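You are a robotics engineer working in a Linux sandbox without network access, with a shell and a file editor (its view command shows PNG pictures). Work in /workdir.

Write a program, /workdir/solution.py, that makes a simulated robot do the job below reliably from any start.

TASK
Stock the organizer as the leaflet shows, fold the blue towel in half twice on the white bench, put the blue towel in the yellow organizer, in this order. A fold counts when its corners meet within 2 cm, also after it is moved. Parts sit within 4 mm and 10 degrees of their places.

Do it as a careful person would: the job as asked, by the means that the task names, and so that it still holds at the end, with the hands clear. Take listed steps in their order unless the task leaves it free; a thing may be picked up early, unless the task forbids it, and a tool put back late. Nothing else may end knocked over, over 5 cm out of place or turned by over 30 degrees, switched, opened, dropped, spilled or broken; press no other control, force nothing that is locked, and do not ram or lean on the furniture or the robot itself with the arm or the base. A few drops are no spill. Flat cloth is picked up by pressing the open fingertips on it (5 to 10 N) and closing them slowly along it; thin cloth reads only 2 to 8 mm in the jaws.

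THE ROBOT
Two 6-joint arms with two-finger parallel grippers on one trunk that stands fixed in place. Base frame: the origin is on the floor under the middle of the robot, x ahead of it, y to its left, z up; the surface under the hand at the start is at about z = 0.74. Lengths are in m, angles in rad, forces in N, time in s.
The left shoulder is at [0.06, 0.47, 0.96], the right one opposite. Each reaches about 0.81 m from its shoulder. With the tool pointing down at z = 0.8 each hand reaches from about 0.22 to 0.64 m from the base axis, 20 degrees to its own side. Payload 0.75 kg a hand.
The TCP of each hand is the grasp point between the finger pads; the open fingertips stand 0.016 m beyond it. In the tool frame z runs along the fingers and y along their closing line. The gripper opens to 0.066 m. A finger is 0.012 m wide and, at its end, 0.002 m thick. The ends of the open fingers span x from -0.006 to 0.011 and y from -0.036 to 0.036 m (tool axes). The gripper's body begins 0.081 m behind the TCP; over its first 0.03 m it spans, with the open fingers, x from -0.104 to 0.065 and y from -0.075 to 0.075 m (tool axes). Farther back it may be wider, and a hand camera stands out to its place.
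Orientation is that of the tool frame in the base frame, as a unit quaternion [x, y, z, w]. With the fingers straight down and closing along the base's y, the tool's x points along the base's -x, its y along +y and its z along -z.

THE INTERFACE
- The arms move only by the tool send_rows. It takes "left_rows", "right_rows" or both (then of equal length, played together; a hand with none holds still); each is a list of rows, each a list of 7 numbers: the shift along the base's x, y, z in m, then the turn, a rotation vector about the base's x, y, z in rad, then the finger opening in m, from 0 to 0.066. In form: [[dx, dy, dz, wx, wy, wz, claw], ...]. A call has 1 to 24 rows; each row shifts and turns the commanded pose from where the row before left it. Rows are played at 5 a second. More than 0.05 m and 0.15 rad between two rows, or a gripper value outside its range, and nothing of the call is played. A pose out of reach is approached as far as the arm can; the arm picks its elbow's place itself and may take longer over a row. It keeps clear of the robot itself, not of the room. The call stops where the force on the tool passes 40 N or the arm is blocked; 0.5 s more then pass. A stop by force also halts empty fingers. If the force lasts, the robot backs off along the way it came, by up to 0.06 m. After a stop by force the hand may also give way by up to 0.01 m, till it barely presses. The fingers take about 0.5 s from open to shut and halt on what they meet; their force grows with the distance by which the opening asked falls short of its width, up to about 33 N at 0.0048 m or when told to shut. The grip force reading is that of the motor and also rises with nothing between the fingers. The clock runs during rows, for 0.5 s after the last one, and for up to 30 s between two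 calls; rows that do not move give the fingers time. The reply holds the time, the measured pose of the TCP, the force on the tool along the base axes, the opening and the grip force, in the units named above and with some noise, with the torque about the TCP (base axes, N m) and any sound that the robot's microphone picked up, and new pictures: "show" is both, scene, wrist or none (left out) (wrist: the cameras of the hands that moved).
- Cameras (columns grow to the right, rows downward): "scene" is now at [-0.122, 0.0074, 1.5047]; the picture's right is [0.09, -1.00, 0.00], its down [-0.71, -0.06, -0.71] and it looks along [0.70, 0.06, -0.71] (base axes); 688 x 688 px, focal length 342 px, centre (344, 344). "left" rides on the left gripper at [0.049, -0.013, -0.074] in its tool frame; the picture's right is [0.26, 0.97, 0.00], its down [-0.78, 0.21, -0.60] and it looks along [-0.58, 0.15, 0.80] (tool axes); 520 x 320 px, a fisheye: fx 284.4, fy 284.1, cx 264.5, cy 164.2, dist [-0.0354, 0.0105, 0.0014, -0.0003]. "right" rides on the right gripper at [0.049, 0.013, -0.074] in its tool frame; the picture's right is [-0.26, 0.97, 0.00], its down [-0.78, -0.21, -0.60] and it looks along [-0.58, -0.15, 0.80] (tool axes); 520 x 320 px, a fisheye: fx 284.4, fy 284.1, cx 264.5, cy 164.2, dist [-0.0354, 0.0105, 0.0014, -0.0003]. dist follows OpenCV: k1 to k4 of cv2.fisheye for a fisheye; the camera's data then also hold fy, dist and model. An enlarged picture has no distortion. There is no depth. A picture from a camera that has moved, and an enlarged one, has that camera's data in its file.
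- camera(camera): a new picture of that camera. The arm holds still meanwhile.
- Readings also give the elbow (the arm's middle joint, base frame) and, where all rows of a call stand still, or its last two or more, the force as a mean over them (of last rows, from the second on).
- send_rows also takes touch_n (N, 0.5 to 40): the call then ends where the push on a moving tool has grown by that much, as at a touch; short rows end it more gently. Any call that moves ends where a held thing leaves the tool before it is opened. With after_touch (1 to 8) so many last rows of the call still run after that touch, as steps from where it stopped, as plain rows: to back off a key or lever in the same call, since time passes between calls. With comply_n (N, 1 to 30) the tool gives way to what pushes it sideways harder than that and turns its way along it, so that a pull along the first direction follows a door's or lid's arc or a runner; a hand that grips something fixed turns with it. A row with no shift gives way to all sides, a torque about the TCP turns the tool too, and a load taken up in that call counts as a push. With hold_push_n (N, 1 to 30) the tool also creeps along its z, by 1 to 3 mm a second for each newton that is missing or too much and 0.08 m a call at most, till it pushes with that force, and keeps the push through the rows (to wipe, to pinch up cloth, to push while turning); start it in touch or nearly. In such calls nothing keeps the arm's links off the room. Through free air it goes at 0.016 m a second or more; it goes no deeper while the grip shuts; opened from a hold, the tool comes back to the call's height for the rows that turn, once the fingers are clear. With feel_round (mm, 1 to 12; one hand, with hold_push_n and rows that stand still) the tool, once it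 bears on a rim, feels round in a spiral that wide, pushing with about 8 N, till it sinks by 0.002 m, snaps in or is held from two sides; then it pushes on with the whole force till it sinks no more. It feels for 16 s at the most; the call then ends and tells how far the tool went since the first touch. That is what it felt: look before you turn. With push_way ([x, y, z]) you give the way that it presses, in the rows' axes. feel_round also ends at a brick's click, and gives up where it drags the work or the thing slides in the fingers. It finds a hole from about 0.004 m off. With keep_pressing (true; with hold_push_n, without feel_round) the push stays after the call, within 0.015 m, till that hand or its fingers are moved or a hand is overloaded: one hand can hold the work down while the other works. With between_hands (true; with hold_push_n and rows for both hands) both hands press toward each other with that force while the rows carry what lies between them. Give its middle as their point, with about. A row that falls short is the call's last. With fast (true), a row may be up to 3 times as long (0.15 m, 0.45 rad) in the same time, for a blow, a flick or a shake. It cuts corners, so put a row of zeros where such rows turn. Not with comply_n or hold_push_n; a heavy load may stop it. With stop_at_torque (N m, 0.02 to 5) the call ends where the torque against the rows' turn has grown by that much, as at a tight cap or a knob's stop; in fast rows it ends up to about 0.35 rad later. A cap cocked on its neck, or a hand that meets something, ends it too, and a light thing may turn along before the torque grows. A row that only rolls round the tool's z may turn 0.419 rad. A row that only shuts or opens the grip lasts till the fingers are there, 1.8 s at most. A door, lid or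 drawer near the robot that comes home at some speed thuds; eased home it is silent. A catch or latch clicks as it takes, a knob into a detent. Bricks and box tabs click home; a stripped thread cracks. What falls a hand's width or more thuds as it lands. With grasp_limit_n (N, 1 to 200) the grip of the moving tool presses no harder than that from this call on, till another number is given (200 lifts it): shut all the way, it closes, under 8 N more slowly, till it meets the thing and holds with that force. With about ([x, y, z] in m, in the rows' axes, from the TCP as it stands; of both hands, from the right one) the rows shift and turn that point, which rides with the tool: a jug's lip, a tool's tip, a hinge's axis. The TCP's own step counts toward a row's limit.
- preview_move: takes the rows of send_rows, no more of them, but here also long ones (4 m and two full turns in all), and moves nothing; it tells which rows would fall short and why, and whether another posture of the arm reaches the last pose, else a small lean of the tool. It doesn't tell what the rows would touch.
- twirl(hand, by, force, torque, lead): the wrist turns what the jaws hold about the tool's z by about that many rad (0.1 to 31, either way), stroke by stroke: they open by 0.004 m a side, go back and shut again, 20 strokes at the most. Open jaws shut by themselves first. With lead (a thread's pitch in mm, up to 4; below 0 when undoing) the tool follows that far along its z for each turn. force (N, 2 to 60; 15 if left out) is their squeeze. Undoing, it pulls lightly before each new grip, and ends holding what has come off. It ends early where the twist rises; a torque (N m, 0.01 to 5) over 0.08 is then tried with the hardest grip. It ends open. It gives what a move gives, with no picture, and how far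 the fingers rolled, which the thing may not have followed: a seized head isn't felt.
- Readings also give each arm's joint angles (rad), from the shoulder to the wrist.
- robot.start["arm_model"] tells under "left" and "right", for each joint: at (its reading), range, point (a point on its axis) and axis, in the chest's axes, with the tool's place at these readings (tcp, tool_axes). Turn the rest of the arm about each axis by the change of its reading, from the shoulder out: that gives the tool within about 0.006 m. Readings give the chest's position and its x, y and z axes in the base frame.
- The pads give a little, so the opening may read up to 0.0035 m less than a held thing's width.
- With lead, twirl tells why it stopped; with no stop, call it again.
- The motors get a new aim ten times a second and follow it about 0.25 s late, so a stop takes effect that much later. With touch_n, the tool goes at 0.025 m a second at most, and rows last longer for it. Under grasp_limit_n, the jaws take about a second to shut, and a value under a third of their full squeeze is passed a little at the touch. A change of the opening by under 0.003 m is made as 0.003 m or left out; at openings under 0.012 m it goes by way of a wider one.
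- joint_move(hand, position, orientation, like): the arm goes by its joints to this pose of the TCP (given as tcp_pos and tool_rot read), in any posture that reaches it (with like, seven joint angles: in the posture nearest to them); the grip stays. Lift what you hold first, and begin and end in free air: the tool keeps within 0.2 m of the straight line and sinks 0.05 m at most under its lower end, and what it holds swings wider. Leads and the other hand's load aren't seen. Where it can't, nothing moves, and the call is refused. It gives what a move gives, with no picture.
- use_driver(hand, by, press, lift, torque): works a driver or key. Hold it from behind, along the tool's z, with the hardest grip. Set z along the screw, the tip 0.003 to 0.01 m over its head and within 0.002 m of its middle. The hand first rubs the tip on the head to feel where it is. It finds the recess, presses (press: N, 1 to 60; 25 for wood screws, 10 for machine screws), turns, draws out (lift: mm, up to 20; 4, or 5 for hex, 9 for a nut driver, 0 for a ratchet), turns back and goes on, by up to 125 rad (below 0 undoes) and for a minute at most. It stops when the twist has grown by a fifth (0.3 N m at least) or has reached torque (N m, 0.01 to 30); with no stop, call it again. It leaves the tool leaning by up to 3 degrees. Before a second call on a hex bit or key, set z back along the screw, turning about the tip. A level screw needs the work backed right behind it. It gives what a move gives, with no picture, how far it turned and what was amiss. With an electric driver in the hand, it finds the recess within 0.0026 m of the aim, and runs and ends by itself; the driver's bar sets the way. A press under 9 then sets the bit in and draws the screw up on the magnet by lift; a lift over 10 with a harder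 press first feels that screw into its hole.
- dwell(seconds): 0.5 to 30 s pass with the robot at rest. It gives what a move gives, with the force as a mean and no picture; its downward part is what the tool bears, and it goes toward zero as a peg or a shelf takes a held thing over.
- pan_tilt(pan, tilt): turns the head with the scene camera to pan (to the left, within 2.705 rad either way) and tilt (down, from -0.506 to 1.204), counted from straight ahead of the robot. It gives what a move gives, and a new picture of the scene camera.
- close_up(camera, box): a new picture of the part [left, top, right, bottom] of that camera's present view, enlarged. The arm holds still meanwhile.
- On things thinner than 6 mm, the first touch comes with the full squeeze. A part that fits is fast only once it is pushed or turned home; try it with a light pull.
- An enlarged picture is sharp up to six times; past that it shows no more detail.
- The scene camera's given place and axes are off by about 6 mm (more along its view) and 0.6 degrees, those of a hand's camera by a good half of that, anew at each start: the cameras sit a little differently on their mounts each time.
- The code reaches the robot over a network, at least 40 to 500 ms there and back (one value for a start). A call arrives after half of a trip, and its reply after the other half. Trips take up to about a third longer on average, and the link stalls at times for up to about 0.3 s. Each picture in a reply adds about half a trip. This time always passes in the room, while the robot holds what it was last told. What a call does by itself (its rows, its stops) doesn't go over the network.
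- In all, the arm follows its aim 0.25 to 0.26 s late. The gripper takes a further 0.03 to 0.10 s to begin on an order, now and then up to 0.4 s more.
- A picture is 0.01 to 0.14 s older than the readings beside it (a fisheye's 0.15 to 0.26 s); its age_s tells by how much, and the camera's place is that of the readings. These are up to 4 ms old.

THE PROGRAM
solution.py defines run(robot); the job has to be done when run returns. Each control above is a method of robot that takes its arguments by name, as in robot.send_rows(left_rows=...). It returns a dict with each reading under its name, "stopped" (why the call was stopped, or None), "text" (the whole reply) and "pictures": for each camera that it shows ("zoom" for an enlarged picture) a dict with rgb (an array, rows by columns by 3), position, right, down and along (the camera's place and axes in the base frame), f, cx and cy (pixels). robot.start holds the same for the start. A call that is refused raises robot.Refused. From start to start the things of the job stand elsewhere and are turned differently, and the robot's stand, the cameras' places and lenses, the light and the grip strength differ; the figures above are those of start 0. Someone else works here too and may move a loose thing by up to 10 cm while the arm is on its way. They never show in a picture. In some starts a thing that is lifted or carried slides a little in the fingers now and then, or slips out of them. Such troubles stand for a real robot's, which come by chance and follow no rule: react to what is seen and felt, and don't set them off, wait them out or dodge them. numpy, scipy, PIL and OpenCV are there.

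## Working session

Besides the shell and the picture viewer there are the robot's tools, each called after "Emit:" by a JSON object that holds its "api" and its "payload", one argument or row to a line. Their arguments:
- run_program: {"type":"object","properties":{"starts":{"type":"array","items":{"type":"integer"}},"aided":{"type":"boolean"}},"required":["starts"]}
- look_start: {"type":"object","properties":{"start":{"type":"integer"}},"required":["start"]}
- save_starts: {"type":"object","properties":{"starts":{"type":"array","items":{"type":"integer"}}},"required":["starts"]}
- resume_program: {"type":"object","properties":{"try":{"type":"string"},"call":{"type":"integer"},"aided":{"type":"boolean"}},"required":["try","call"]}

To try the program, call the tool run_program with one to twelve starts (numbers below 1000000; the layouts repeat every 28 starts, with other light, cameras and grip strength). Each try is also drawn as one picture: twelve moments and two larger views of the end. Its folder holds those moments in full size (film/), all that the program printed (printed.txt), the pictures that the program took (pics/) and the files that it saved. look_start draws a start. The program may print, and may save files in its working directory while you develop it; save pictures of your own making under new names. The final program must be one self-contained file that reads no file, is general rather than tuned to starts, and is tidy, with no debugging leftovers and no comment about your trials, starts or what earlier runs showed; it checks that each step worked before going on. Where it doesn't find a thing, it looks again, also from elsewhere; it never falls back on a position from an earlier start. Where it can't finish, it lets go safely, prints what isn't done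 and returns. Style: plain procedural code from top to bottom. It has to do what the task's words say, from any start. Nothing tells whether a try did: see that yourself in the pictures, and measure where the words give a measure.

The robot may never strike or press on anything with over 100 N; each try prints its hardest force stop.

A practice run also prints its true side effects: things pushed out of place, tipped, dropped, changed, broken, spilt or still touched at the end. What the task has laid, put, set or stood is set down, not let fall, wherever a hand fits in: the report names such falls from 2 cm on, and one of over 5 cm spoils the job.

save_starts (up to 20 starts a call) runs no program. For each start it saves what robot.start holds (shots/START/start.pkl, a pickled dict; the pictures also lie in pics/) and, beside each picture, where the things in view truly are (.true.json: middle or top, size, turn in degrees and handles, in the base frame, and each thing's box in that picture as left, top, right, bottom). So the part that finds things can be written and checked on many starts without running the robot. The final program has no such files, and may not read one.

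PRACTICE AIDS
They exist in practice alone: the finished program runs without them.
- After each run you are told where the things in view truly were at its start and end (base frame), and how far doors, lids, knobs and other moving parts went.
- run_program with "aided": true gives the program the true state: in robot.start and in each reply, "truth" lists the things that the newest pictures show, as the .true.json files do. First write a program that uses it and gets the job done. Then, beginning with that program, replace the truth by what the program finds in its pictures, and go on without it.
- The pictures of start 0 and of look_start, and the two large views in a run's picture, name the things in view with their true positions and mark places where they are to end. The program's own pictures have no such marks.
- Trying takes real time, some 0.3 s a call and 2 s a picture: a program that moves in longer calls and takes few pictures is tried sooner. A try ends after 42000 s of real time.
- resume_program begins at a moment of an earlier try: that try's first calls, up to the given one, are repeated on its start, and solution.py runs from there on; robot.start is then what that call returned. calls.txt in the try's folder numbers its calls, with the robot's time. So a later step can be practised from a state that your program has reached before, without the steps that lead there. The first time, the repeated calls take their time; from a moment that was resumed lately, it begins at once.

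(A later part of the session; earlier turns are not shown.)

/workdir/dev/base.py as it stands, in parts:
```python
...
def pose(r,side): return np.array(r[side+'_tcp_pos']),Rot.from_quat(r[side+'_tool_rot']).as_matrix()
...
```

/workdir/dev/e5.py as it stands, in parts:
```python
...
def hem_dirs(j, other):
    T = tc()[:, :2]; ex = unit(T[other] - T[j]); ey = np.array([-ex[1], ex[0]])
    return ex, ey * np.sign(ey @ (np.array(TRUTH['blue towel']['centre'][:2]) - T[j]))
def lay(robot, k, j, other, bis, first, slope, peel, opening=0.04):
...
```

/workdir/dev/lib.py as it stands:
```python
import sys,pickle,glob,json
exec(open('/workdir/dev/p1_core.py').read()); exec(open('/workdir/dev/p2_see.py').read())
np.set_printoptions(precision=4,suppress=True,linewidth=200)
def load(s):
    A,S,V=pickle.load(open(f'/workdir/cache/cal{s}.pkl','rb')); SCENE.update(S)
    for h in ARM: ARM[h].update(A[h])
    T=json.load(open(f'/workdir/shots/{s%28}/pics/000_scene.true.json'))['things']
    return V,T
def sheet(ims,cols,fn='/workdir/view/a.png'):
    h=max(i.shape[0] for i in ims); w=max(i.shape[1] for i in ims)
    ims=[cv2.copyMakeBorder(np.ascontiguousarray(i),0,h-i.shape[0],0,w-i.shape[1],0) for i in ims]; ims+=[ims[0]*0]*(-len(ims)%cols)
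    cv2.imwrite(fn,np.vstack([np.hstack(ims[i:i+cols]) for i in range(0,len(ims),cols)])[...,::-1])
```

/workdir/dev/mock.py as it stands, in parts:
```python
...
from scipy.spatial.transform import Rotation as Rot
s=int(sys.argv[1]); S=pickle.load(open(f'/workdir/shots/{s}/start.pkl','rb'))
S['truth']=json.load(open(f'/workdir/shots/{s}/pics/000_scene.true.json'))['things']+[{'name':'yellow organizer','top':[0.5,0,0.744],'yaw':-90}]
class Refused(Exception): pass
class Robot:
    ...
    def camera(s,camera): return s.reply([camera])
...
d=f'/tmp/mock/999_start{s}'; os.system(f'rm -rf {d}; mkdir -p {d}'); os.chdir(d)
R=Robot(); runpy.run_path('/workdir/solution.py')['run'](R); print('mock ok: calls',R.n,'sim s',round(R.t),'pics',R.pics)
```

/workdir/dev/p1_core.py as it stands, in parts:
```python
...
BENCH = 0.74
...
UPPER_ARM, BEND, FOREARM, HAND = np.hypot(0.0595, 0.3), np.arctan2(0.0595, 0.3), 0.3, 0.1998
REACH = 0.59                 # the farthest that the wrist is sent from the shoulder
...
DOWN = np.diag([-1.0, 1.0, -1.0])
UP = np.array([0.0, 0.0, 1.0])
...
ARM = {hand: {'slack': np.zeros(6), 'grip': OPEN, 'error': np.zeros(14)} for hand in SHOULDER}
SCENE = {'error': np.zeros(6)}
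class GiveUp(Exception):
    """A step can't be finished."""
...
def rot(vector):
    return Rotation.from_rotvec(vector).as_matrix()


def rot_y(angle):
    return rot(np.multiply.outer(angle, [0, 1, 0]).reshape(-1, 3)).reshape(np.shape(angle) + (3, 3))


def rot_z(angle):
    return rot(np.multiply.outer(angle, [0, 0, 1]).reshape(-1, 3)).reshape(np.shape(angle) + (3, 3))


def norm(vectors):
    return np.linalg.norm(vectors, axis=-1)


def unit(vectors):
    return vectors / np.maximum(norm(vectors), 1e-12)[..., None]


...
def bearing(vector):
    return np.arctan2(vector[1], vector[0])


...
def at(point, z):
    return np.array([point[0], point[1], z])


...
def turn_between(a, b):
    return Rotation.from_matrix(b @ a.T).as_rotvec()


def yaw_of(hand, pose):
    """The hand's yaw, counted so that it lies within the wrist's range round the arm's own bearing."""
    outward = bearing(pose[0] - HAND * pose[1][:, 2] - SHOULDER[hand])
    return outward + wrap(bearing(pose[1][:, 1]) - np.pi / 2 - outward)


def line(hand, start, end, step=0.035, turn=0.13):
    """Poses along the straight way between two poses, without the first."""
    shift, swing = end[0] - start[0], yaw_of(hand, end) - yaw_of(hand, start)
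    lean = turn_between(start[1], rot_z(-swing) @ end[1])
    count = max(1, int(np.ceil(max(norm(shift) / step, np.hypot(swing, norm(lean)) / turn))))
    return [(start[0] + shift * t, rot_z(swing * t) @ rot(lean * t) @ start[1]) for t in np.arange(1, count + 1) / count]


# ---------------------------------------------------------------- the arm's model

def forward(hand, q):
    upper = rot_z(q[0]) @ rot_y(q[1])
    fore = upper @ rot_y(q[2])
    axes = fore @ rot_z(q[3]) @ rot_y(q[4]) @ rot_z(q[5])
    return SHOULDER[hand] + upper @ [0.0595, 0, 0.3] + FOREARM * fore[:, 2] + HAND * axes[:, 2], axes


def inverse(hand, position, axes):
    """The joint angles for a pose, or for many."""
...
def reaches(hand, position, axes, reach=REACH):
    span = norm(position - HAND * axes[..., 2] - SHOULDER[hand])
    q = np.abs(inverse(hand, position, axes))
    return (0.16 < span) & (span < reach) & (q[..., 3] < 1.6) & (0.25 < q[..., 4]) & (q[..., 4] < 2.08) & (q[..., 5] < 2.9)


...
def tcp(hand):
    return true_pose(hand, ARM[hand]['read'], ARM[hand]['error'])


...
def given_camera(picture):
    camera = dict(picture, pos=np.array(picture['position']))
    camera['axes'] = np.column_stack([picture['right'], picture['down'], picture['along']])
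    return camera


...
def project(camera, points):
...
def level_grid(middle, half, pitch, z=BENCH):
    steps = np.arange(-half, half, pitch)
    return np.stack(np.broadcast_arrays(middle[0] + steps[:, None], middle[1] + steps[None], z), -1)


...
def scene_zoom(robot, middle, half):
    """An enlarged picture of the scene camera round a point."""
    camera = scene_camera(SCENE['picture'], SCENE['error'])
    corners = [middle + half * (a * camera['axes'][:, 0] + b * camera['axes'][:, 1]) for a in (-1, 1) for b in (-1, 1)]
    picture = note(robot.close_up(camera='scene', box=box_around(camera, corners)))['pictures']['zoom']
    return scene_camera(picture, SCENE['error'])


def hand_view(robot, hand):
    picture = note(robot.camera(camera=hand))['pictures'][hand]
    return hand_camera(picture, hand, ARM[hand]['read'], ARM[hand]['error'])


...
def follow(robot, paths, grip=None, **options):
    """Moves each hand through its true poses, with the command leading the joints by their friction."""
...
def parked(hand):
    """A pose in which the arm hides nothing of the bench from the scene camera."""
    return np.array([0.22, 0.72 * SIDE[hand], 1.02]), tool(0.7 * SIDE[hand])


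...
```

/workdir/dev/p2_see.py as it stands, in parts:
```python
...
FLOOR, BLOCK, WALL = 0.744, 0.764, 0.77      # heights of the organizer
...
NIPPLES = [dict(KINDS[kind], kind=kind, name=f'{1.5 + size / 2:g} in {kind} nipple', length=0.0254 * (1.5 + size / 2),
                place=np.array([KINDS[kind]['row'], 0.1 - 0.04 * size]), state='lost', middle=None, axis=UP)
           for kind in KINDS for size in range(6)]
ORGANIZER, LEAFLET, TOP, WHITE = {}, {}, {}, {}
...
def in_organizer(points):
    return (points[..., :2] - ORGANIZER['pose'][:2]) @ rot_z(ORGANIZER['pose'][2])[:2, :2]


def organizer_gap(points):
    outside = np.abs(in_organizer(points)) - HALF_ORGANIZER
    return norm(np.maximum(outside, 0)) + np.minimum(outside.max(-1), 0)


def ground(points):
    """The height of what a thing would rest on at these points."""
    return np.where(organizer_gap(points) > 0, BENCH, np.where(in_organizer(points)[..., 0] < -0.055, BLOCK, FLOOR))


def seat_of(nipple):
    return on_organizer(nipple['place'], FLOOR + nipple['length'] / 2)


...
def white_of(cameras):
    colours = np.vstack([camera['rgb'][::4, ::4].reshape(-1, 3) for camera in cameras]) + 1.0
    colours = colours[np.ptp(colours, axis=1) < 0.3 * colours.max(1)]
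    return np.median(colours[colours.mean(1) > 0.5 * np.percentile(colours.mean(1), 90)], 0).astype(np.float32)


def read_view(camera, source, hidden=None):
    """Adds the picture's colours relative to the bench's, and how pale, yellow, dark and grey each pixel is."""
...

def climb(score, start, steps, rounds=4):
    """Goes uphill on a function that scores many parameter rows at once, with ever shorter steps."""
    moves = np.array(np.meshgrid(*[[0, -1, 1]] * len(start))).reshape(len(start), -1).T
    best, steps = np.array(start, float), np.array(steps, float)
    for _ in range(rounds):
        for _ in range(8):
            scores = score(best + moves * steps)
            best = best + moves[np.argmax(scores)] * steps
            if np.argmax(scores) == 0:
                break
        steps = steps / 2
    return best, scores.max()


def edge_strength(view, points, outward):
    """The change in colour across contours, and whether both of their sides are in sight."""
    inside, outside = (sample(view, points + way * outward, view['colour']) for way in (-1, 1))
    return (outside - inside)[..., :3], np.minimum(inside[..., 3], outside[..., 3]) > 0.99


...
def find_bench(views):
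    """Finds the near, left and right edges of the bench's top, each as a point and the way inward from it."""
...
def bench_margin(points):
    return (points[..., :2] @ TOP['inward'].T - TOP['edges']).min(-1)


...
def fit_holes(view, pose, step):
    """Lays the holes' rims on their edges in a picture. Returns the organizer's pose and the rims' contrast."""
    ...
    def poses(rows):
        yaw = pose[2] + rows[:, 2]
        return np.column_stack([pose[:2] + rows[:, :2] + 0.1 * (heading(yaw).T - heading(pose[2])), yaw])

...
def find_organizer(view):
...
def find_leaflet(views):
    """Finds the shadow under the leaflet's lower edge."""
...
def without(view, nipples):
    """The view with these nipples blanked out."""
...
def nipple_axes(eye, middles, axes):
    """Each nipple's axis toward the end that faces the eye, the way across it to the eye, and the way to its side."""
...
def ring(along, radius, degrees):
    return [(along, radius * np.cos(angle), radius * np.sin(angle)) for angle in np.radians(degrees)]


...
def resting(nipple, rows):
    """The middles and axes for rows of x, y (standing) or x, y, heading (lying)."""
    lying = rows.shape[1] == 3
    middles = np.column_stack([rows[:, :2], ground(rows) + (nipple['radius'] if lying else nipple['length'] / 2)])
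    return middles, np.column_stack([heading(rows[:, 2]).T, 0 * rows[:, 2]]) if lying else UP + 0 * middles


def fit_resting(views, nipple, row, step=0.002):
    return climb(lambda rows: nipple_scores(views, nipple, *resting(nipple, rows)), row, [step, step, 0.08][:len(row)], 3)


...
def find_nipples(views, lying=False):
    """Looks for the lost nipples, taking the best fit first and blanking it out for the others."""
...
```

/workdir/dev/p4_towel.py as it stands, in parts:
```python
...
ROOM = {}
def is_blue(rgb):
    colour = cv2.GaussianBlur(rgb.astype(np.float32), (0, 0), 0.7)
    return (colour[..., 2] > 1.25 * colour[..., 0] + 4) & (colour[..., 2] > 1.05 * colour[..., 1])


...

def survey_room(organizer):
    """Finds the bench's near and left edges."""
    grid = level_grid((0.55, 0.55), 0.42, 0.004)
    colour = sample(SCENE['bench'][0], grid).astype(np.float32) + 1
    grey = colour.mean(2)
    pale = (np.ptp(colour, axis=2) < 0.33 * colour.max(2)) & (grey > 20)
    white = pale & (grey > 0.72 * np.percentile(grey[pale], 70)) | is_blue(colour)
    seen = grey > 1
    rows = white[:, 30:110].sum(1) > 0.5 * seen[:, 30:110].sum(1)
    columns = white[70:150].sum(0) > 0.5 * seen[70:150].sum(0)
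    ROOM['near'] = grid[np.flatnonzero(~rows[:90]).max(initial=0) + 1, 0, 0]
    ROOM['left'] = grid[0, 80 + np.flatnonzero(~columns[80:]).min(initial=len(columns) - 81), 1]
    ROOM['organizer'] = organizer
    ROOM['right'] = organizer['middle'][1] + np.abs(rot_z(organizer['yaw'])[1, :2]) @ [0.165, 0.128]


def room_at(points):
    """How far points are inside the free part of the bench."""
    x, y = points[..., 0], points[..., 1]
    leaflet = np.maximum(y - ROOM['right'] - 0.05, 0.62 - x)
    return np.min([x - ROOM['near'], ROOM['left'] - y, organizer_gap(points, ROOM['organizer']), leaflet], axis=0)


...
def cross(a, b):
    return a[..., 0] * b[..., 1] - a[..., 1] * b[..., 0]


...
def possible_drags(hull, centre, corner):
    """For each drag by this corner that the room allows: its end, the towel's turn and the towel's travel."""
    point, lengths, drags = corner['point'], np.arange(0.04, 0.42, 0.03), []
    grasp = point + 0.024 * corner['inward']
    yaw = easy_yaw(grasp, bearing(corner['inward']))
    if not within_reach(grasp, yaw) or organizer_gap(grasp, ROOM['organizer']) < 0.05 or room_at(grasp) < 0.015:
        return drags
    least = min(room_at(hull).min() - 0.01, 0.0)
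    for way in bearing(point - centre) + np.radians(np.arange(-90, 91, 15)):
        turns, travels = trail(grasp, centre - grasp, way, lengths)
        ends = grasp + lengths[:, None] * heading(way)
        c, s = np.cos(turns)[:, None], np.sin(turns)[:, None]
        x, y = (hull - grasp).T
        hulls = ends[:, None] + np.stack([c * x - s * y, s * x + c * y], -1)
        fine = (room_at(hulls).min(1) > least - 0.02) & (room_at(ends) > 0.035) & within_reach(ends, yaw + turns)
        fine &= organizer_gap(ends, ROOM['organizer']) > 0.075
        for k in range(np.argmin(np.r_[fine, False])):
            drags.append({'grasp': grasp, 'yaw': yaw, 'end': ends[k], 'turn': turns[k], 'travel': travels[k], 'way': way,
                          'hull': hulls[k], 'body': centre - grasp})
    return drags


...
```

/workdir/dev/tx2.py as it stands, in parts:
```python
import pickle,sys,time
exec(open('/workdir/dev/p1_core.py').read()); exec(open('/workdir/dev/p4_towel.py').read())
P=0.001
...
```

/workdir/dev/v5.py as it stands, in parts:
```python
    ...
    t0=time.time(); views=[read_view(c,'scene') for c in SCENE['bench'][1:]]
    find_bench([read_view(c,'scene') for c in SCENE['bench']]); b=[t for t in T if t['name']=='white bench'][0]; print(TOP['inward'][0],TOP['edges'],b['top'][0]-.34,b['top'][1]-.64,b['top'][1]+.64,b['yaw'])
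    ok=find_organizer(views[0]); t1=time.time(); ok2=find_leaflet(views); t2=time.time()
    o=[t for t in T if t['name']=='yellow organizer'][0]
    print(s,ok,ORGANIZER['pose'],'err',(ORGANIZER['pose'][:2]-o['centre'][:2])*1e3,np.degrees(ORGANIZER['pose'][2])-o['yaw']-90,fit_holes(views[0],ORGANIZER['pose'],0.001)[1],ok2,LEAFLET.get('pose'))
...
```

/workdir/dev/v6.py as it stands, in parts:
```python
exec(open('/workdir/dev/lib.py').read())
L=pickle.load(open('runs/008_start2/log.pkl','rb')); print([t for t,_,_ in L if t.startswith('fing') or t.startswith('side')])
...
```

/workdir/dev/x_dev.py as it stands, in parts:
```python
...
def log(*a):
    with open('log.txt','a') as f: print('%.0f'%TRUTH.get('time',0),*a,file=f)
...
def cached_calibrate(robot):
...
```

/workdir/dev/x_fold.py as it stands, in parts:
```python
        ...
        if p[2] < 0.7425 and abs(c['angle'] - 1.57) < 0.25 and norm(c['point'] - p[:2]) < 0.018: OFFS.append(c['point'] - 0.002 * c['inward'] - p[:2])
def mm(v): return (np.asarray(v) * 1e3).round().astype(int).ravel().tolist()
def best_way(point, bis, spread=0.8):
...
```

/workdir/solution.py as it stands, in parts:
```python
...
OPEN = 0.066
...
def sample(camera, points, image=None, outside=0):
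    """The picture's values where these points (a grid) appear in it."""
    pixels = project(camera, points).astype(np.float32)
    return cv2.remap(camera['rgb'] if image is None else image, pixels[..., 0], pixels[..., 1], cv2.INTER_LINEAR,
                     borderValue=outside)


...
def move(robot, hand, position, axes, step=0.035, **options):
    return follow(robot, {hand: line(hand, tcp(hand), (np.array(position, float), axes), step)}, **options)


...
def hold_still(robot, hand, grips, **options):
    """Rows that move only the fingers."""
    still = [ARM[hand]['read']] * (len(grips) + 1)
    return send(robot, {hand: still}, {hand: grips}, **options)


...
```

View /workdir/view/a.png

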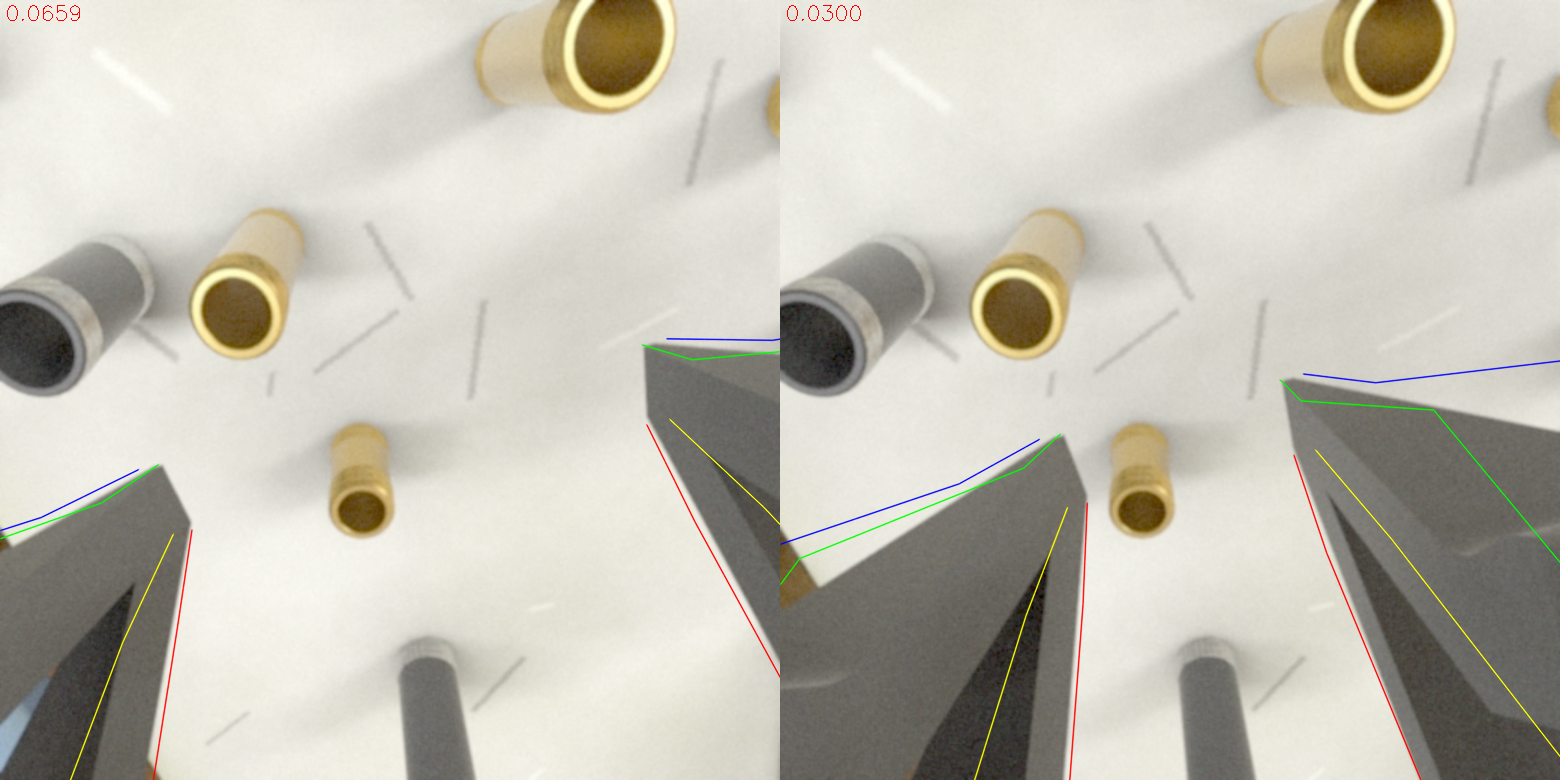

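```bash
cd /workdir; python3 - <<'E'
s=open('dev/p1_core.py').read()
a=s.index('def line('); b=s.index('# ---------------------------------------------------------------- the arm')
s=s[:a]+'''def line(hand, start, end, step=0.035, turn=0.13):
    """Poses between two poses, without the first, with the wrist going straight."""
    wrist, swing = start[0] - HAND * start[1][:, 2], yaw_of(hand, end) - yaw_of(hand, start)
    shift, lean = end[0] - HAND * end[1][:, 2] - wrist, turn_between(start[1], rot_z(-swing) @ end[1])
    count = max(1, int(np.ceil(max(norm(end[0] - start[0]) / step, np.hypot(swing, norm(lean)) / turn))))
    shares = np.arange(1, count + 1) / count
    turned = rot_z(swing * shares) @ rot(np.outer(shares, lean)) @ start[1]
    return list(zip(wrist + np.outer(shares, shift) + HAND * turned[..., 2], turned))


'''+s[b:]
open('dev/p1_core.py','w').write(s)
s=open('dev/p2_see.py').read()
s=s.replace('''def climb(''','''# Cross sections of a finger: z, its least and most x, and its least and most y counted from the pad.
FINGER = np.array([(0.016, -0.004, 0.008, 0.0, 0.003), (-0.034, -0.024, 0.022, 0.006, 0.02), (-0.081, -0.026, 0.026, 0.008, 0.028)])


def finger_points(opening, side):
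    return np.array([(x, side * (opening / 2 + y), z) for z in np.linspace(0.016, -0.081, 17)
                     for x0, x1, y0, y1 in [[np.interp(-z, -FINGER[:, 0], FINGER[:, k]) for k in range(1, 5)]]
                     for x in np.linspace(x0, x1, 4) for y in (y0, y1)])


def read_hand_view(camera, hand, pose, opening):
    hidden = np.zeros(camera['rgb'].shape[:2], np.uint8)
    for side in (-1, 1):
        points = finger_points(opening, side)
        pixels = project(camera, pose[0] + points[points[:, 2] > -0.05] @ pose[1].T)
        cv2.fillConvexPoly(hidden, cv2.convexHull(pixels.round().astype(np.int32)), 1)
    return read_view(camera, hand, cv2.dilate(hidden, np.ones((5, 5))))


def hand_look(robot, hand):
    return read_hand_view(hand_view(robot, hand), hand, tcp(hand), ARM[hand]['width'])


def scene_look(robot, middle, half):
    return read_view(scene_zoom(robot, at(middle, BENCH + 0.02), half), 'scene')


def climb(''')
s+='''

def nipple_edges(view, nipple, middles, axes):
    """How sharply a nipple's contours show in a picture, for each of these poses."""
    half, radius = nipple['length'] / 2, nipple['radius']
    rims = ring(half, radius - 0.0004, range(0, 360, 15)) + ring(half, nipple['bore'], range(0, 360, 15))
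    sides = [point for along in np.linspace(0.002 - half, half - 0.004, 14) for point in ring(along, radius, (-84, 84))]
    local = np.array(rims + sides + ring(-half, radius - 0.0004, range(-60, 61, 15)))
    outward = unit(local * [0, 1, 1])
    outward[-9:, 0] = -1
    frames = nipple_axes(view['pos'], middles, axes)[0]
    change, seen = edge_strength(view, middles[:, None] + local @ frames, 0.0005 * outward @ frames)
    return (np.sqrt(np.minimum(norm(change), 0.6)) * seen).sum(1) / np.maximum(seen.sum(1), 30)
'''
open('dev/p2_see.py','w').write(s)
E
cat > dev/p3_stock.py <<'E'


# ---------------------------------------------------------------- keeping the gripper clear of things

# The gripper's rail, cameras and motor as boxes in the tool's axes: middle and half size.
BODY = [((0, 0, -0.096), (0.03, 0.075, 0.015)), ((0.056, 0, -0.082), (0.011, 0.025, 0.011)),
        ((-0.07, 0, -0.12), (0.034, 0.025, 0.025)), ((0, 0, -0.16), (0.04, 0.035, 0.05))]
MAP = level_grid((0.55, 0.05), 0.8, 0.002)[200:-200]
MARGINS = {0.002: np.inf, 0.005: 3.0, 0.009: 1.0, 0.015: 0.3}    # what it costs to come closer to a thing


def gripper_points(opening):
    parts = [finger_points(opening, side) for side in (-1, 1)]
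    for middle, half in BODY:
        box = np.stack(np.meshgrid(*[np.linspace(-1, 1, int(size / 0.009) + 2) for size in half]), -1).reshape(-1, 3)
        parts.append(middle + box[(np.abs(box[:, 0]) == 1) | (box[:, 2] == 1)] * half)
    return np.vstack(parts)


def height_map(but=None):
    """How high things stand on the bench."""
    gap, local = organizer_gap(MAP), in_organizer(MAP)
    heights = np.where((-0.005 < gap) & (gap < 0) & (local[..., 0] > -0.058), WALL, ground(MAP))
    behind, aside = np.moveaxis((MAP[..., :2] - LEAFLET['pose'][:2]) @ rot_z(LEAFLET['pose'][2])[:2, :2], -1, 0)
    heights = np.maximum(heights, BENCH + np.clip(3 * behind + 0.015, 0, 0.29) * (np.abs(aside) < 0.218))
    heights = np.maximum(heights, BENCH + 0.05 * TOP['towel'])
    for nipple in NIPPLES:
        if nipple is not but and nipple['state'] in ('loose', 'seated'):
            end = nipple['length'] / 2 * nipple['axis']
            offset = MAP[..., :2] - nipple['middle'][:2]
            along = np.clip(offset @ end[:2] / max(end[:2] @ end[:2], 1e-9), -1, 1)
            top = nipple['middle'][2] + abs(end[2]) + nipple['radius'] * norm(nipple['axis'][:2])
            heights = np.maximum(heights, top * (norm(offset - along[..., None] * end[:2]) < nipple['radius'] + 0.001))
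    return heights.astype(np.float32)


def widened(heights, margin):
    return cv2.dilate(heights, cv2.getStructuringElement(cv2.MORPH_ELLIPSE, (2 * round(margin / 0.002) + 1,) * 2))


def height_at(heights, points):
    cells = np.clip(np.rint((points[..., :2] - MAP[0, 0, :2]) / 0.002).astype(int), 0, np.subtract(heights.shape, 1))
    return heights[cells[..., 0], cells[..., 1]]


def sunk(heights, points, positions, axes):
    """How deep the tool's points lie under a height map, for each pose."""
    placed = positions[..., None, :] + points @ np.swapaxes(axes, -1, -2)
    return (height_at(heights, placed) - placed[..., 2]).max(-1)


def travel(robot, hand, goal, heights, load=(), grip=None, descend=True):
    """Goes up, over what stands in the way, and down to a pose. A load is given as points in the tool's axes."""
    start = tcp(hand)
    points = np.vstack([gripper_points(ARM[hand]['width']), gripper_points(grip or 0), np.reshape(load, (-1, 3))])
    positions, axes = map(np.array, zip(start, *line(hand, start, goal, 0.04)))
    need = positions[:, 2] + sunk(widened(heights, 0.022), points, positions, axes) + 0.018
    need = np.max([need, np.r_[need[1:], goal[0][2]], np.r_[start[0][2], need[:-1]]], axis=0)
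    k = 0
    while k < len(need) - 1:
        ahead = k + 1 + np.argmax((need[k + 1:] - need[k]) / np.arange(1, len(need) - k))
        need[k:ahead + 1] = np.linspace(need[k], need[ahead], ahead - k + 1)
        k = ahead
    positions[:, 2] = need
    way = list(zip(positions, axes))
    path = (line(hand, start, way[0], 0.025) + way[:1]) * bool(need[0] > start[0][2] + 0.004) + way[1:]
    if descend and need[-1] > goal[0][2] + 0.004:
        path += way[-1:] + line(hand, way[-1], goal, 0.025)
    return follow(robot, {hand: path + path[-1:]}, grip)


def park(robot, hand, heights):
    if norm(tcp(hand)[0] - parked(hand)[0]) > 0.05:
        travel(robot, hand, parked(hand), heights)


def aim(robot, hand, point, target, within):
    """Brings a point of the tool over a target with the waist and the wrist, which have the least friction."""
    def place(q):
        position, axes = forward(hand, q)
        return (position + axes @ point)[:2]

    for _ in range(4):
        q = inverse(hand, *tcp(hand))
        miss = target[:2] - place(q)
        if norm(miss) < within:
            break
        turns = np.eye(6)[[0, 4]]
        slopes = np.column_stack([place(q + 0.001 * turn) - place(q) for turn in turns]) / 0.001
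        step = np.linalg.solve(slopes.T @ slopes + 0.0005 * np.eye(2), slopes.T @ miss)
        follow(robot, {hand: [forward(hand, q + np.clip(step, -0.04, 0.04) @ turns)]})


# ---------------------------------------------------------------- planning how to move a nipple

PADS = np.array([0.0015, 0, 0.008])    # the point of the tool that is put on a nipple's axis
GRIPS = [(tilt, depth) for tilt in (0, 0.15, 0.3, 0.42, 0.55, 0.68, 0.8, 0.95, -0.15, -0.3, -0.55, -0.8, -0.95)
         for depth in (0.009, 0.018, 0.032)]
UPRIGHT = rot_z(np.radians(np.arange(0, 360, 15)))


def opening_for(nipple):
    return 2 * nipple['radius'] + 0.013


def frames_of(nipple):
    """The turns that take an upright nipple to this one's pose and leave the fingers' closing line level."""
    if nipple['axis'][2] > 0.7:
        return UPRIGHT
    return np.array([rot_z(bearing(nipple['axis']) + end) @ rot_y(way * np.pi / 2) for end in (0, np.pi) for way in (-1, 1)])


def grasps(hand, nipple, middle, frames, layers):
    """For each grip, the cost and the pose of the best way to hold the nipple at this place."""
    tilts, depths = np.array(GRIPS).T
    axes = frames @ (rot_y(-tilts) @ DOWN)[:, None]
    positions = middle + frames[..., 2] * (nipple['length'] / 2 - depths)[:, None, None] - axes @ PADS
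    positions[..., 2] += 0.003 * (frames is not UPRIGHT)
    fine = reaches(hand, positions, axes) & reaches(hand, positions + 0.12 * UP, axes, REACH + 0.012)
    fine &= (depths < nipple['length'] / 2)[:, None]
    q = np.abs(inverse(hand, positions, axes))
    costs = np.where(fine, 0.3 * q[..., 3] + 0.1 * q[..., 5], np.inf)
    costs += (2 * tilts ** 2 + 0.3 * (tilts < 0) + np.select([depths < 0.01, depths > 0.02], [0.5, 0.2]))[:, None]
    points = gripper_points(opening_for(nipple))
    for margin, cost in MARGINS.items():
        left = np.isfinite(costs)
        costs[left] += np.where(sunk(layers[margin], points, positions[left], axes[left]) > -margin / 2, cost, 0)
    best = np.arange(len(GRIPS)), costs.argmin(1)
    return costs[best], list(zip(positions[best], axes[best]))


def carry_plan(hand, picks, puts, middle):
    grip = np.argmin(picks[0] + puts[0])
    return {'cost': (picks[0] + puts[0])[grip], 'hand': hand, 'pick': picks[1][grip], 'put': puts[1][grip], 'middle': middle}


def plan_move(nipple, aside=False):
    """The best way to the nipple's hole: straight there, or first to a free spot where it can be gripped anew."""
    heights = height_map(nipple)
    layers = {margin: widened(heights, margin) for margin in MARGINS}
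    picks = {hand: grasps(hand, nipple, nipple['middle'], frames_of(nipple), layers) for hand in ARM}
    seats = {hand: grasps(hand, nipple, seat_of(nipple) + 0.004 * UP, UPRIGHT, layers) for hand in ARM}
    best = min((carry_plan(hand, picks[hand], seats[hand], None) for hand in ARM), key=lambda plan: plan['cost'])
    if aside:
        best['cost'] = np.inf
    if best['cost'] > 4 and min(pick[0].min() for pick in picks.values()) < np.inf:
        spots = MAP[40:240:16, 120:540:16].reshape(-1, 3).copy()
        spots[:, 2] = ground(spots)
        free = height_at(widened(heights, 0.04), spots) < np.minimum(spots[:, 2], FLOOR) + 0.001
        free &= (bench_margin(spots) > 0.035) & (norm(spots[:, :2] - nipple['middle'][:2]) > 0.08 * aside)
        for middle in spots[free] + nipple['length'] / 2 * UP:
            there = {hand: grasps(hand, nipple, middle, UPRIGHT, layers) for hand in ARM}
            plan = min((carry_plan(hand, picks[hand], there[hand], middle) for hand in ARM), key=lambda plan: plan['cost'])
            plan['cost'] += 2 + min(99, *((there[hand][0] + seats[hand][0]).min() for hand in ARM))
            plan['cost'] += 0.5 * norm(middle - nipple['middle'])
            best = min(best, plan, key=lambda plan: plan['cost'])
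    return best


def next_move():
    """The nipple to move next and its plan: brass before black, and short before long unless that is hard."""
    todo = [nipple for nipple in NIPPLES if nipple['state'] == 'loose']
    row, options = [nipple for nipple in todo if nipple['kind'] == todo[0]['kind']], []
    for nipple in row:
        options.append((nipple, plan_move(nipple)))
        if options[-1][1]['cost'] < 8:
            break
    best = min(options, key=lambda option: option[1]['cost'])
    if best[1]['cost'] < 50:
        return best
    for nipple in sorted(todo, key=lambda other: norm(other['middle'][:2] - row[0]['middle'][:2]))[1:]:
        plan = plan_move(nipple, aside=True)
        if plan['cost'] < np.inf:
            return nipple, plan
    raise GiveUp(f"there is no way to grip the {row[0]['name']}")
E
sed -i "s#exec(open('/workdir/dev/p2_see.py').read())#exec(open('/workdir/dev/p2_see.py').read()); exec(open('/workdir/dev/p3_stock.py').read())#" dev/lib.py
cat > dev/v7.py <<'E'
exec(open('/workdir/dev/lib.py').read())
import time
for s in map(int,sys.argv[1:]):
    T=json.load(open(f'/workdir/shots/{s}/pics/000_scene.true.json'))['things']
    o=[t for t in T if t['name']=='yellow organizer'][0]; ORGANIZER['pose']=np.r_[o['centre'][:2],np.radians(o['yaw']+90)]
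    b=[t for t in T if t['name']=='white bench'][0]; TOP.update(inward=np.array([[1,0],[0,1],[0,-1.]]),edges=np.array([b['top'][0]-.34,b['top'][1]-.64,-b['top'][1]-.64]))
    tw=[t for t in T if t['name']=='blue towel'][0]; TOP['towel']=norm(MAP[...,:2]-tw['centre'][:2])<0.13
    S=pickle.load(open(f'/workdir/shots/{s}/start.pkl','rb')); cam=given_camera(S['pictures']['scene']); WHITE['scene']=white_of([cam])
    LEAFLET['pose']=np.array([o['centre'][0]+0.24,o['centre'][1]-0.08,0])
    if s in (0,1,2,3,4,6,7,8): load(s); WHITE['scene']=white_of(SCENE['bench']); find_leaflet([read_view(c,'scene') for c in SCENE['bench'][1:]])
    for h in ARM: ARM[h]['error']=np.zeros(14)
    for n in NIPPLES:
        t=[t for t in T if t['name'].startswith(n['kind']) and abs(t['size'][2]-n['length'])<0.003]
        n.update(state='loose',middle=np.array(t[0]['centre']),axis=UP) if t else n.update(state='lost')
    out=[]; t0=time.time()
    try:
      while any(n['state']=='loose' for n in NIPPLES) and len(out)<30:
        n,p=next_move(); out.append('%s%d%s%s%.1f/%d'%(n['kind'][1],NIPPLES.index(n)%6,p['hand'][0].upper(),':' if p['middle'] is None else '>',p['cost'],round(np.degrees(np.arccos(min(1,-p['pick'][1][2,2]))))))
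        n.update(state='seated',middle=seat_of(n)) if p['middle'] is None else n.update(middle=p['middle'])
    except GiveUp as e: out.append(str(e))
    print(s,'%ds'%(time.time()-t0),len(out),' '.join(out),flush=True)
E
(python3 dev/v7.py 0 1 2 3 4 5 6 > /tmp/a.txt 2>&1 &) ; python3 dev/v7.py 7 8 9 10 11 12 13; sleep 5; cat /tmp/a.txt
```

```text
7 8s 12 r0R:1.4/0 r1R:0.1/0 r2R:0.2/9 r3R:0.1/0 r4R:0.1/0 r5R:0.3/0 l0R:3.0/17 l1R:1.6/17 l2R:0.5/9 l3R:0.5/9 l4R:1.3/24 l5R:0.4/0
8 17s 13 r0R:3.9/32 r1R:1.4/24 r2R:0.4/17 r3R:0.6/9 r4R:0.4/17 r5R:0.0/0 l0R>4.4/24 l0L:1.3/0 l1R:3.9/32 l2R:2.2/32 l3R:0.9/17 l4R:0.5/9 l5R:0.4/0
9 39s 12 r1R:0.1/0 r2R:0.1/0 r3R:0.4/9 r4R:0.9/17 r0R:5.7/46 r5R:2.1/32 l0R:1.3/0 l1R:0.5/9 l2R:1.6/24 l3R:3.0/39 l4R:2.8/32 l5R:4.4/39
10 9s 12 r0R:1.3/0 r1R:0.0/0 r2R:0.1/0 r3R:0.1/0 r4R:0.1/0 r5R:0.1/0 l0R:2.5/9 l1R:0.4/0 l2R:0.4/0 l3R:0.5/0 l4R:0.3/0 l5R:0.3/0
11 8s 12 r0R:3.0/24 r1R:1.0/17 r2R:0.2/9 r3R:0.0/0 r4R:0.0/0 r5R:0.0/0 l0R:3.9/32 l1R:2.3/24 l2R:0.8/17 l3R:0.5/9 l4R:1.9/32 l5R:0.4/0
12 7s 12 r0R:2.9/17 r1R:0.3/0 r2R:0.2/0 r3R:0.0/0 r4R:0.0/0 r5R:0.1/0 l0R:2.5/9 l1R:0.3/0 l2R:0.4/0 l3R:0.4/0 l4R:0.3/0 l5R:0.8/17
13 28s 14 r0R:4.6/39 r1R:1.1/24 r2R:0.8/17 r3R:0.5/17 r4R:1.9/32 r5R:0.1/0 l0R>7.2/0 l0L:5.0/39 l1R>5.2/0 l1L:3.1/39 l2R:3.9/32 l3R:2.2/24 l4R:1.3/24 l5R:0.9/17
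0 8s 12 r0R:3.0/17 r1R:0.7/17 r2R:0.1/0 r3R:0.1/0 r4R:1.6/32 r5R:0.1/0 l0R:3.0/24 l1R:1.1/17 l2R:0.6/9 l3R:0.4/0 l4R:0.4/0 l5R:0.4/0
1 10s 12 r0R:1.4/0 r1R:0.0/0 r2R:0.1/0 r3R:0.1/0 r4R:0.1/0 r5R:0.1/0 l0R:2.4/9 l1R:0.4/0 l2R:0.6/9 l3R:0.4/0 l4R:0.3/0 l5R:0.3/0
2 7s 12 r0R:2.4/9 r1R:0.0/0 r2R:0.0/0 r3R:0.0/0 r4R:0.1/0 r5R:0.1/0 l0R:2.7/17 l1R:0.5/9 l2R:0.4/0 l3R:0.4/0 l4R:0.3/0 l5R:0.9/17
3 16s 12 r0R:4.4/24 r1R:0.7/17 r2R:0.1/9 r3R:0.0/0 r4R:0.0/0 r5R:0.0/0 l0R:3.9/32 l1R:2.0/32 l2R:0.7/17 l3R:0.5/9 l4R:0.3/0 l5R:1.5/24
4 9s 12 r0R:1.3/0 r1R:0.2/0 r2R:0.1/0 r3R:0.1/0 r4R:0.3/9 r5R:0.1/0 l0R:1.4/0 l1R:0.4/0 l2R:0.4/0 l3R:0.4/0 l4R:0.4/0 l5R:0.4/0
5 42s 16 r0R>6.0/39 r0L:1.3/0 r1R:2.9/39 r2R:1.6/32 r3L:0.2/9 r4R:0.4/9 r5R:0.1/9 l0R>5.5/0 l0L:3.4/24 l1R>3.6/0 l1L:1.4/24 l2R>3.5/0 l2L:1.4/24 l3R:2.8/39 l4R:1.7/17 l5L:0.8/17
```

```bash
cd /workdir; cat >> dev/p3_stock.py <<'E'


# ---------------------------------------------------------------- keeping track of the things

def look_over_bench(robot, hand_views=()):
    """Parks the arms, finds the organizer and the leaflet anew, and looks for the nipples that aren't where they were."""
    views = [scene_look(robot, middle, half) for middle, half in (((0.55, 0.03), 0.31), ((0.66, -0.36), 0.26), ((0.38, -0.42), 0.26))]
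    if not find_organizer(without(views[0], [nipple for nipple in NIPPLES if nipple['state'] == 'seated'])):
        raise GiveUp('the organizer is not to be seen')
    if not find_leaflet(views[:2]):
        raise GiveUp('the leaflet is not to be seen')
    TOP['towel'] = is_blue(sample(views[0], MAP + 0.02 * UP)) & (bench_margin(MAP) > 0.03)
    find_nipples(views + list(hand_views))


def held_outline(nipple, held):
    """The lower end of a held nipple as points in the tool's axes."""
    frame = nipple_axes(np.array([0.05, 0, -0.074]), *held)[0]
    return held[0] + np.vstack([ring(way * nipple['length'] / 2, nipple['radius'], range(0, 360, 45)) for way in (-1, 0, 1)]) @ frame


def upright_over(nipple, held, axes, middle):
    """The tool's pose, near these axes, that has the held nipple upright with its middle there."""
    axis = axes @ held[1]
    axes = rot(unit(np.cross(axis, UP)) * np.arccos(min(axis[2], 1))) @ axes
    return middle - axes @ held[0], axes


# ---------------------------------------------------------------- stocking the organizer

def take(robot, nipple, plan):
    """Looks at the nipple from close by and grips it. Returns its middle and axis in the tool's axes."""
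    hand, (position, axes), opening = plan['hand'], plan['pick'], opening_for(nipple)
    heights = height_map()
    clear = widened(heights, 0.012)
    back = next((back for back in np.arange(0.045, 0.2, 0.01)
                 if sunk(clear, gripper_points(OPEN), position - back * axes[:, 2], axes) < -0.016), 0.2)
    travel(robot, hand, (position - back * axes[:, 2], axes), heights, grip=OPEN)
    view = without(hand_look(robot, hand), [other for other in NIPPLES if other is not nipple])
    row, score = fit_resting([view], nipple, nipple['middle'][:2])
    row2, sharp = climb(lambda rows: nipple_edges(view, nipple, *resting(nipple, rows)), row, [0.0006, 0.0006], 3)
    log('  look', 'score %.2f sharp %.2f' % (score, sharp), mm(row - nipple['middle'][:2], 1), mm(row2 - row, 1), 'back', mm(back)); keep('look', hand, view, nipple)
    if score < 0.4:
        nipple['state'] = 'lost'
        return None
    middle = resting(nipple, row2[None])[0][0]
    position, nipple['middle'] = position + middle - nipple['middle'], middle
    hold_still(robot, hand, [opening])
    travel(robot, hand, (position + 0.022 * UP, axes), height_map(nipple))
    log('    above', mm(tcp(hand)[0] - position, 1))
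    aim(robot, hand, PADS, position + axes @ PADS, 0.0012)
    move(robot, hand, position, axes, 0.012)
    log('    down', mm(tcp(hand)[0] - position, 1))
    aim(robot, hand, PADS, position + axes @ PADS, 0.0012)
    hold_still(robot, hand, [0, 0])
    position, axes = tcp(hand)
    log('    shut w', ARM[hand]['width'], mm((middle - position) @ axes, 1), (nipple['axis'] @ axes).round(3))
    if abs(ARM[hand]['width'] + 0.001 - 2 * nipple['radius']) > 0.003:
        hold_still(robot, hand, [opening])
        nipple['state'] = 'lost'
        return None
    nipple['state'] = 'held'
    keep('shut', hand, hand_look(robot, hand), nipple)
    return (middle - position) @ axes * [1, 0, 1], unit(nipple['axis'] @ axes * [1, 0, 1])


def put(robot, nipple, plan, held):
    hand, heights, to_hole = plan['hand'], height_map(), plan['middle'] is None
    foot = held[0] - nipple['length'] / 2 * held[1]

    def goal(above):
        return upright_over(nipple, held, plan['put'][1], (seat_of(nipple) if to_hole else plan['middle']) + above * UP)

    def miss():
        p, a = tcp(hand); return mm(p + a @ foot - ((seat_of(nipple) if to_hole else plan['middle']) - nipple['length'] / 2 * UP), 1)

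    travel(robot, hand, goal(0.04), heights, held_outline(nipple, held))
    log('    over', miss(), 'w', ARM[hand]['width'])
    view = hand_look(robot, hand); keep('over', hand, view, nipple, held)
    if ARM[hand]['width'] < 0.01:
        nipple['state'] = 'lost'
        return
    if to_hole:
        position, axes = tcp(hand)
        nipple.update(middle=position + axes @ held[0], axis=axes @ held[1])
        before = seat_of(nipple)
        pose, contrast = fit_holes(without(view, NIPPLES), ORGANIZER['pose'], 0.0015)
        if contrast > 0.15:
            ORGANIZER['pose'] = pose
        log('    holes %.2f' % contrast, mm(seat_of(nipple) - before, 1))
        for attempt in range(3):
            move(robot, hand, *goal(0.026), 0.008)
            log('    rim', miss())
            aim(robot, hand, foot, seat_of(nipple), 0.0005)
            log('    aimed', miss()); keep('rim', hand, hand_look(robot, hand), nipple, held)
            position, axes = tcp(hand)
            move(robot, hand, position + (BLOCK - 0.008 - (position + axes @ foot)[2]) * UP, axes, 0.005)
            position, axes = tcp(hand)
            log('    in', miss(), ARM[hand]['force'])
            if (position + axes @ foot)[2] < BLOCK - 0.004:
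                break
            keep('stuck', hand, hand_look(robot, hand), nipple, held)
        move(robot, hand, position + (FLOOR + 0.004 - (position + axes @ foot)[2]) * UP, axes, 0.005)
    else:
        move(robot, hand, *goal(0.008), 0.012)
        log('    near', miss())
        position, axes = tcp(hand)
        move(robot, hand, position + (goal(-0.001)[0][2] - position[2]) * UP, axes, 0.004)
    log('    end', miss(), ARM[hand]['force']); keep('end', hand, hand_look(robot, hand), nipple, held)
    hold_still(robot, hand, [opening_for(nipple)])
    nipple.update(state='seated' if to_hole else 'loose', middle=seat_of(nipple) if to_hole else plan['middle'], axis=UP)
    move(robot, hand, tcp(hand)[0] + 0.045 * UP, tcp(hand)[1], 0.02)
    keep('left', hand, hand_look(robot, hand), nipple)
E
cat >> dev/p2_see.py <<'E'
E
python3 - <<'E'
s=open('/workdir/dev/x_fold.py').read()
s=s.replace("def mm(v): return (np.asarray(v) * 1e3).round().astype(int).ravel().tolist()","def mm(v, d=0): return ((np.asarray(v) * 1e3).round(d) if d else (np.asarray(v) * 1e3).round().astype(int)).ravel().tolist()")
open('/workdir/dev/x_fold.py','w').write(s)
s=open('/workdir/dev/p4_towel.py').read()
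a=s.index('def organizer_gap'); b=s.index('def survey_room')
s=s[:a]+s[b:]
s=s.replace("organizer_gap(points, ROOM['organizer'])","organizer_gap(points)").replace("organizer_gap(grasp, ROOM['organizer'])","organizer_gap(grasp)").replace("organizer_gap(ends, ROOM['organizer'])","organizer_gap(ends)")
open('/workdir/dev/p4_towel.py','w').write(s)
E
cat >> dev/x_dev.py <<'E'
KEPT=[0]
def keep(tag,hand,view,nipple,held=None):
    cam={k:v for k,v in view.items() if k not in('colour','classes')}
    pickle.dump(dict(tag=tag,hand=hand,cam=cam,pose=tcp(hand),width=ARM[hand]['width'],k=NIPPLES.index(nipple) if False else [n is nipple for n in NIPPLES].index(True),held=held,nipples=[dict(n) for n in NIPPLES],org=ORGANIZER['pose'],white=dict(WHITE),truth=TRUTH.get('all')),open('k%03d_%s.pkl'%(KEPT[0],tag),'wb')); KEPT[0]+=1
E
cat > dev/e6.py <<'E'

def run(robot):
    V = cached_calibrate(robot)
    WHITE.update(scene=white_of(SCENE['bench']), left=white_of(V['left']), right=white_of(V['right']))
    find_bench([read_view(c, 'scene') for c in SCENE['bench']])
    H = cv2.dilate(ARM['right']['fingers'].astype(np.uint8), np.ones((5, 5)))
    look_over_bench(robot, [read_view(c, 'right', H) for c in V['right']])
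    log('FOUND', ORGANIZER, LEAFLET, ['%.2f' % n.get('score', 0) for n in NIPPLES])
    for it in range(18):
        if not any(n['state'] == 'loose' for n in NIPPLES): break
        nipple, plan = next_move()
        log('MOVE', nipple['name'], plan['hand'], 'cost %.1f' % plan['cost'], 'tilt %.2f' % np.arccos(min(1, -plan['pick'][1][2, 2])), 'hole' if plan['middle'] is None else plan['middle'])
        park(robot, 'left' if plan['hand'] == 'right' else 'right', height_map())
        held = take(robot, nipple, plan)
        if held is not None: put(robot, nipple, plan, held)
        if nipple['state'] == 'lost':
            log('LOST'); park(robot, plan['hand'], height_map()); look_over_bench(robot); log(nipple['state'], nipple['middle'])
    for h in ARM: park(robot, h, height_map())
    keep('final', 'right', scene_look(robot, (0.5, -0.1), 0.35), NIPPLES[0])
E
cat > dev/b.sh <<'E'
#!/bin/bash
# b.sh expfile : build solution.py from the parts + dev helpers + experiment
cd /workdir; cat dev/p[0-8]_*.py dev/x_*.py dev/$1 > solution.py
E
dev/b.sh e6.py; sed -i 's/if not find_organizer/if False and not find_organizer/; s/if not find_leaflet/if False and not find_leaflet/; s/if score < 0.4:/if False:/; s/> 0.003:/> 1:/; s/\] < 0.01:/] < 0:/' solution.py
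python3 - <<'E'
s=open('/workdir/solution.py').read()
s=s.replace("    look_over_bench(robot, [read_view","    find_organizer(read_view(SCENE['bench'][1],'scene')); find_leaflet([read_view(c,'scene') for c in SCENE['bench'][1:]]); find_nipples([read_view(c,'scene') for c in SCENE['bench'][1:]])\n    look_over_bench(robot, [read_view")
open('/workdir/solution.py','w').write(s)
E
time python3 dev/mock.py 8; head -40 /tmp/mock/999_start8/log.txt; dev/b.sh e6.py
```

```text
mock ok: calls 359 sim s 409 pics 84
4 FOUND {'pose': array([0.4641, 0.0693, 0.003 ])} {'pose': array([ 0.6854,  0.0193, -0.0349])} ['0.83', '0.84', '0.86', '0.86', '0.89', '0.85', '0.83', '0.78', '0.72', '0.79', '0.75', '0.75']
4 MOVE 1.5 in brass nipple right cost 3.9 tilt 0.55 hole
11   look score 0.38 sharp 0.24 [-10.5, -17.5] [0.1, 0.6] back [45]
14     above [-0.0, -1.4, 28.6]
19     down [0.7, 2.1, -6.3]
24     shut w 0.002 [3.8, 1.2, 11.5] [-0.536  0.004 -0.844]
29     over [-1.2, -0.0, 43.3] w 0.002
29     holes 0.06 [0.0, 0.0, 0.0]
31     rim [0.7, -3.6, 20.8]
35     aimed [2.5, -1.1, 22.4]
36     in [2.6, -0.9, 12.5] [-0.5 -0.1 -0.4]
37     end [3.4, 1.1, 7.0] [-0.5 -0.1 -0.4]
40 MOVE 2 in brass nipple right cost 1.4 tilt 0.42 hole
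44   look score -0.19 sharp 0.29 [2.5, 1.5] [2.7, 4.8] back [45]
47     above [-0.4, 1.3, 22.0]
53     down [0.5, -1.5, 0.0]
58     shut w 0.002 [3.1, -0.3, 15.3] [-0.406 -0.001 -0.914]
63     over [2.5, -0.1, 41.1] w 0.002
63     holes 0.03 [0.0, 0.0, 0.0]
64     rim [3.1, 6.3, 52.4]
68     aimed [1.9, 0.1, 49.6]
70     in [-0.1, -6.3, -14.3] [-0.5 -0.1 -0.4]
72     end [3.5, 2.8, 32.7] [-0.5 -0.1 -0.4]
74 MOVE 2.5 in brass nipple right cost 0.4 tilt 0.30 hole
78   look score 0.39 sharp 0.25 [-10.5, 16.5] [-0.4, 0.1] back [45]
80     above [0.3, 1.9, 22.5]
85     down [-4.4, -3.2, -4.3]
90     shut w 0.002 [5.0, 2.1, 18.6] [-0.307  0.004 -0.952]
95     over [0.3, 0.8, 39.9] w 0.002
95     holes 0.04 [0.0, 0.0, 0.0]
96     rim [0.7, -0.5, 26.0]
97     aimed [0.0, -0.0, 26.0]
99     in [-0.4, 0.1, 12.0] [-0.5 -0.1 -0.4]
100     end [-0.7, 0.2, 4.0] [-0.5 -0.1 -0.4]
102 MOVE 3 in brass nipple right cost 0.9 tilt 0.30 hole
106   look score 0.19 sharp 0.14 [6.0, -10.0] [-0.6, 1.8] back [45]
110     above [-0.0, 0.4, 21.9]
111     down [0.0, -0.4, 0.0]
112     shut w 0.002 [7.0, 0.1, 27.4] [-0.295 -0.    -0.955]
117     over [-0.6, 0.2, 39.9] w 0.002
real	0m52.494s
user	0m47.759s
sys	0m1.871s
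```

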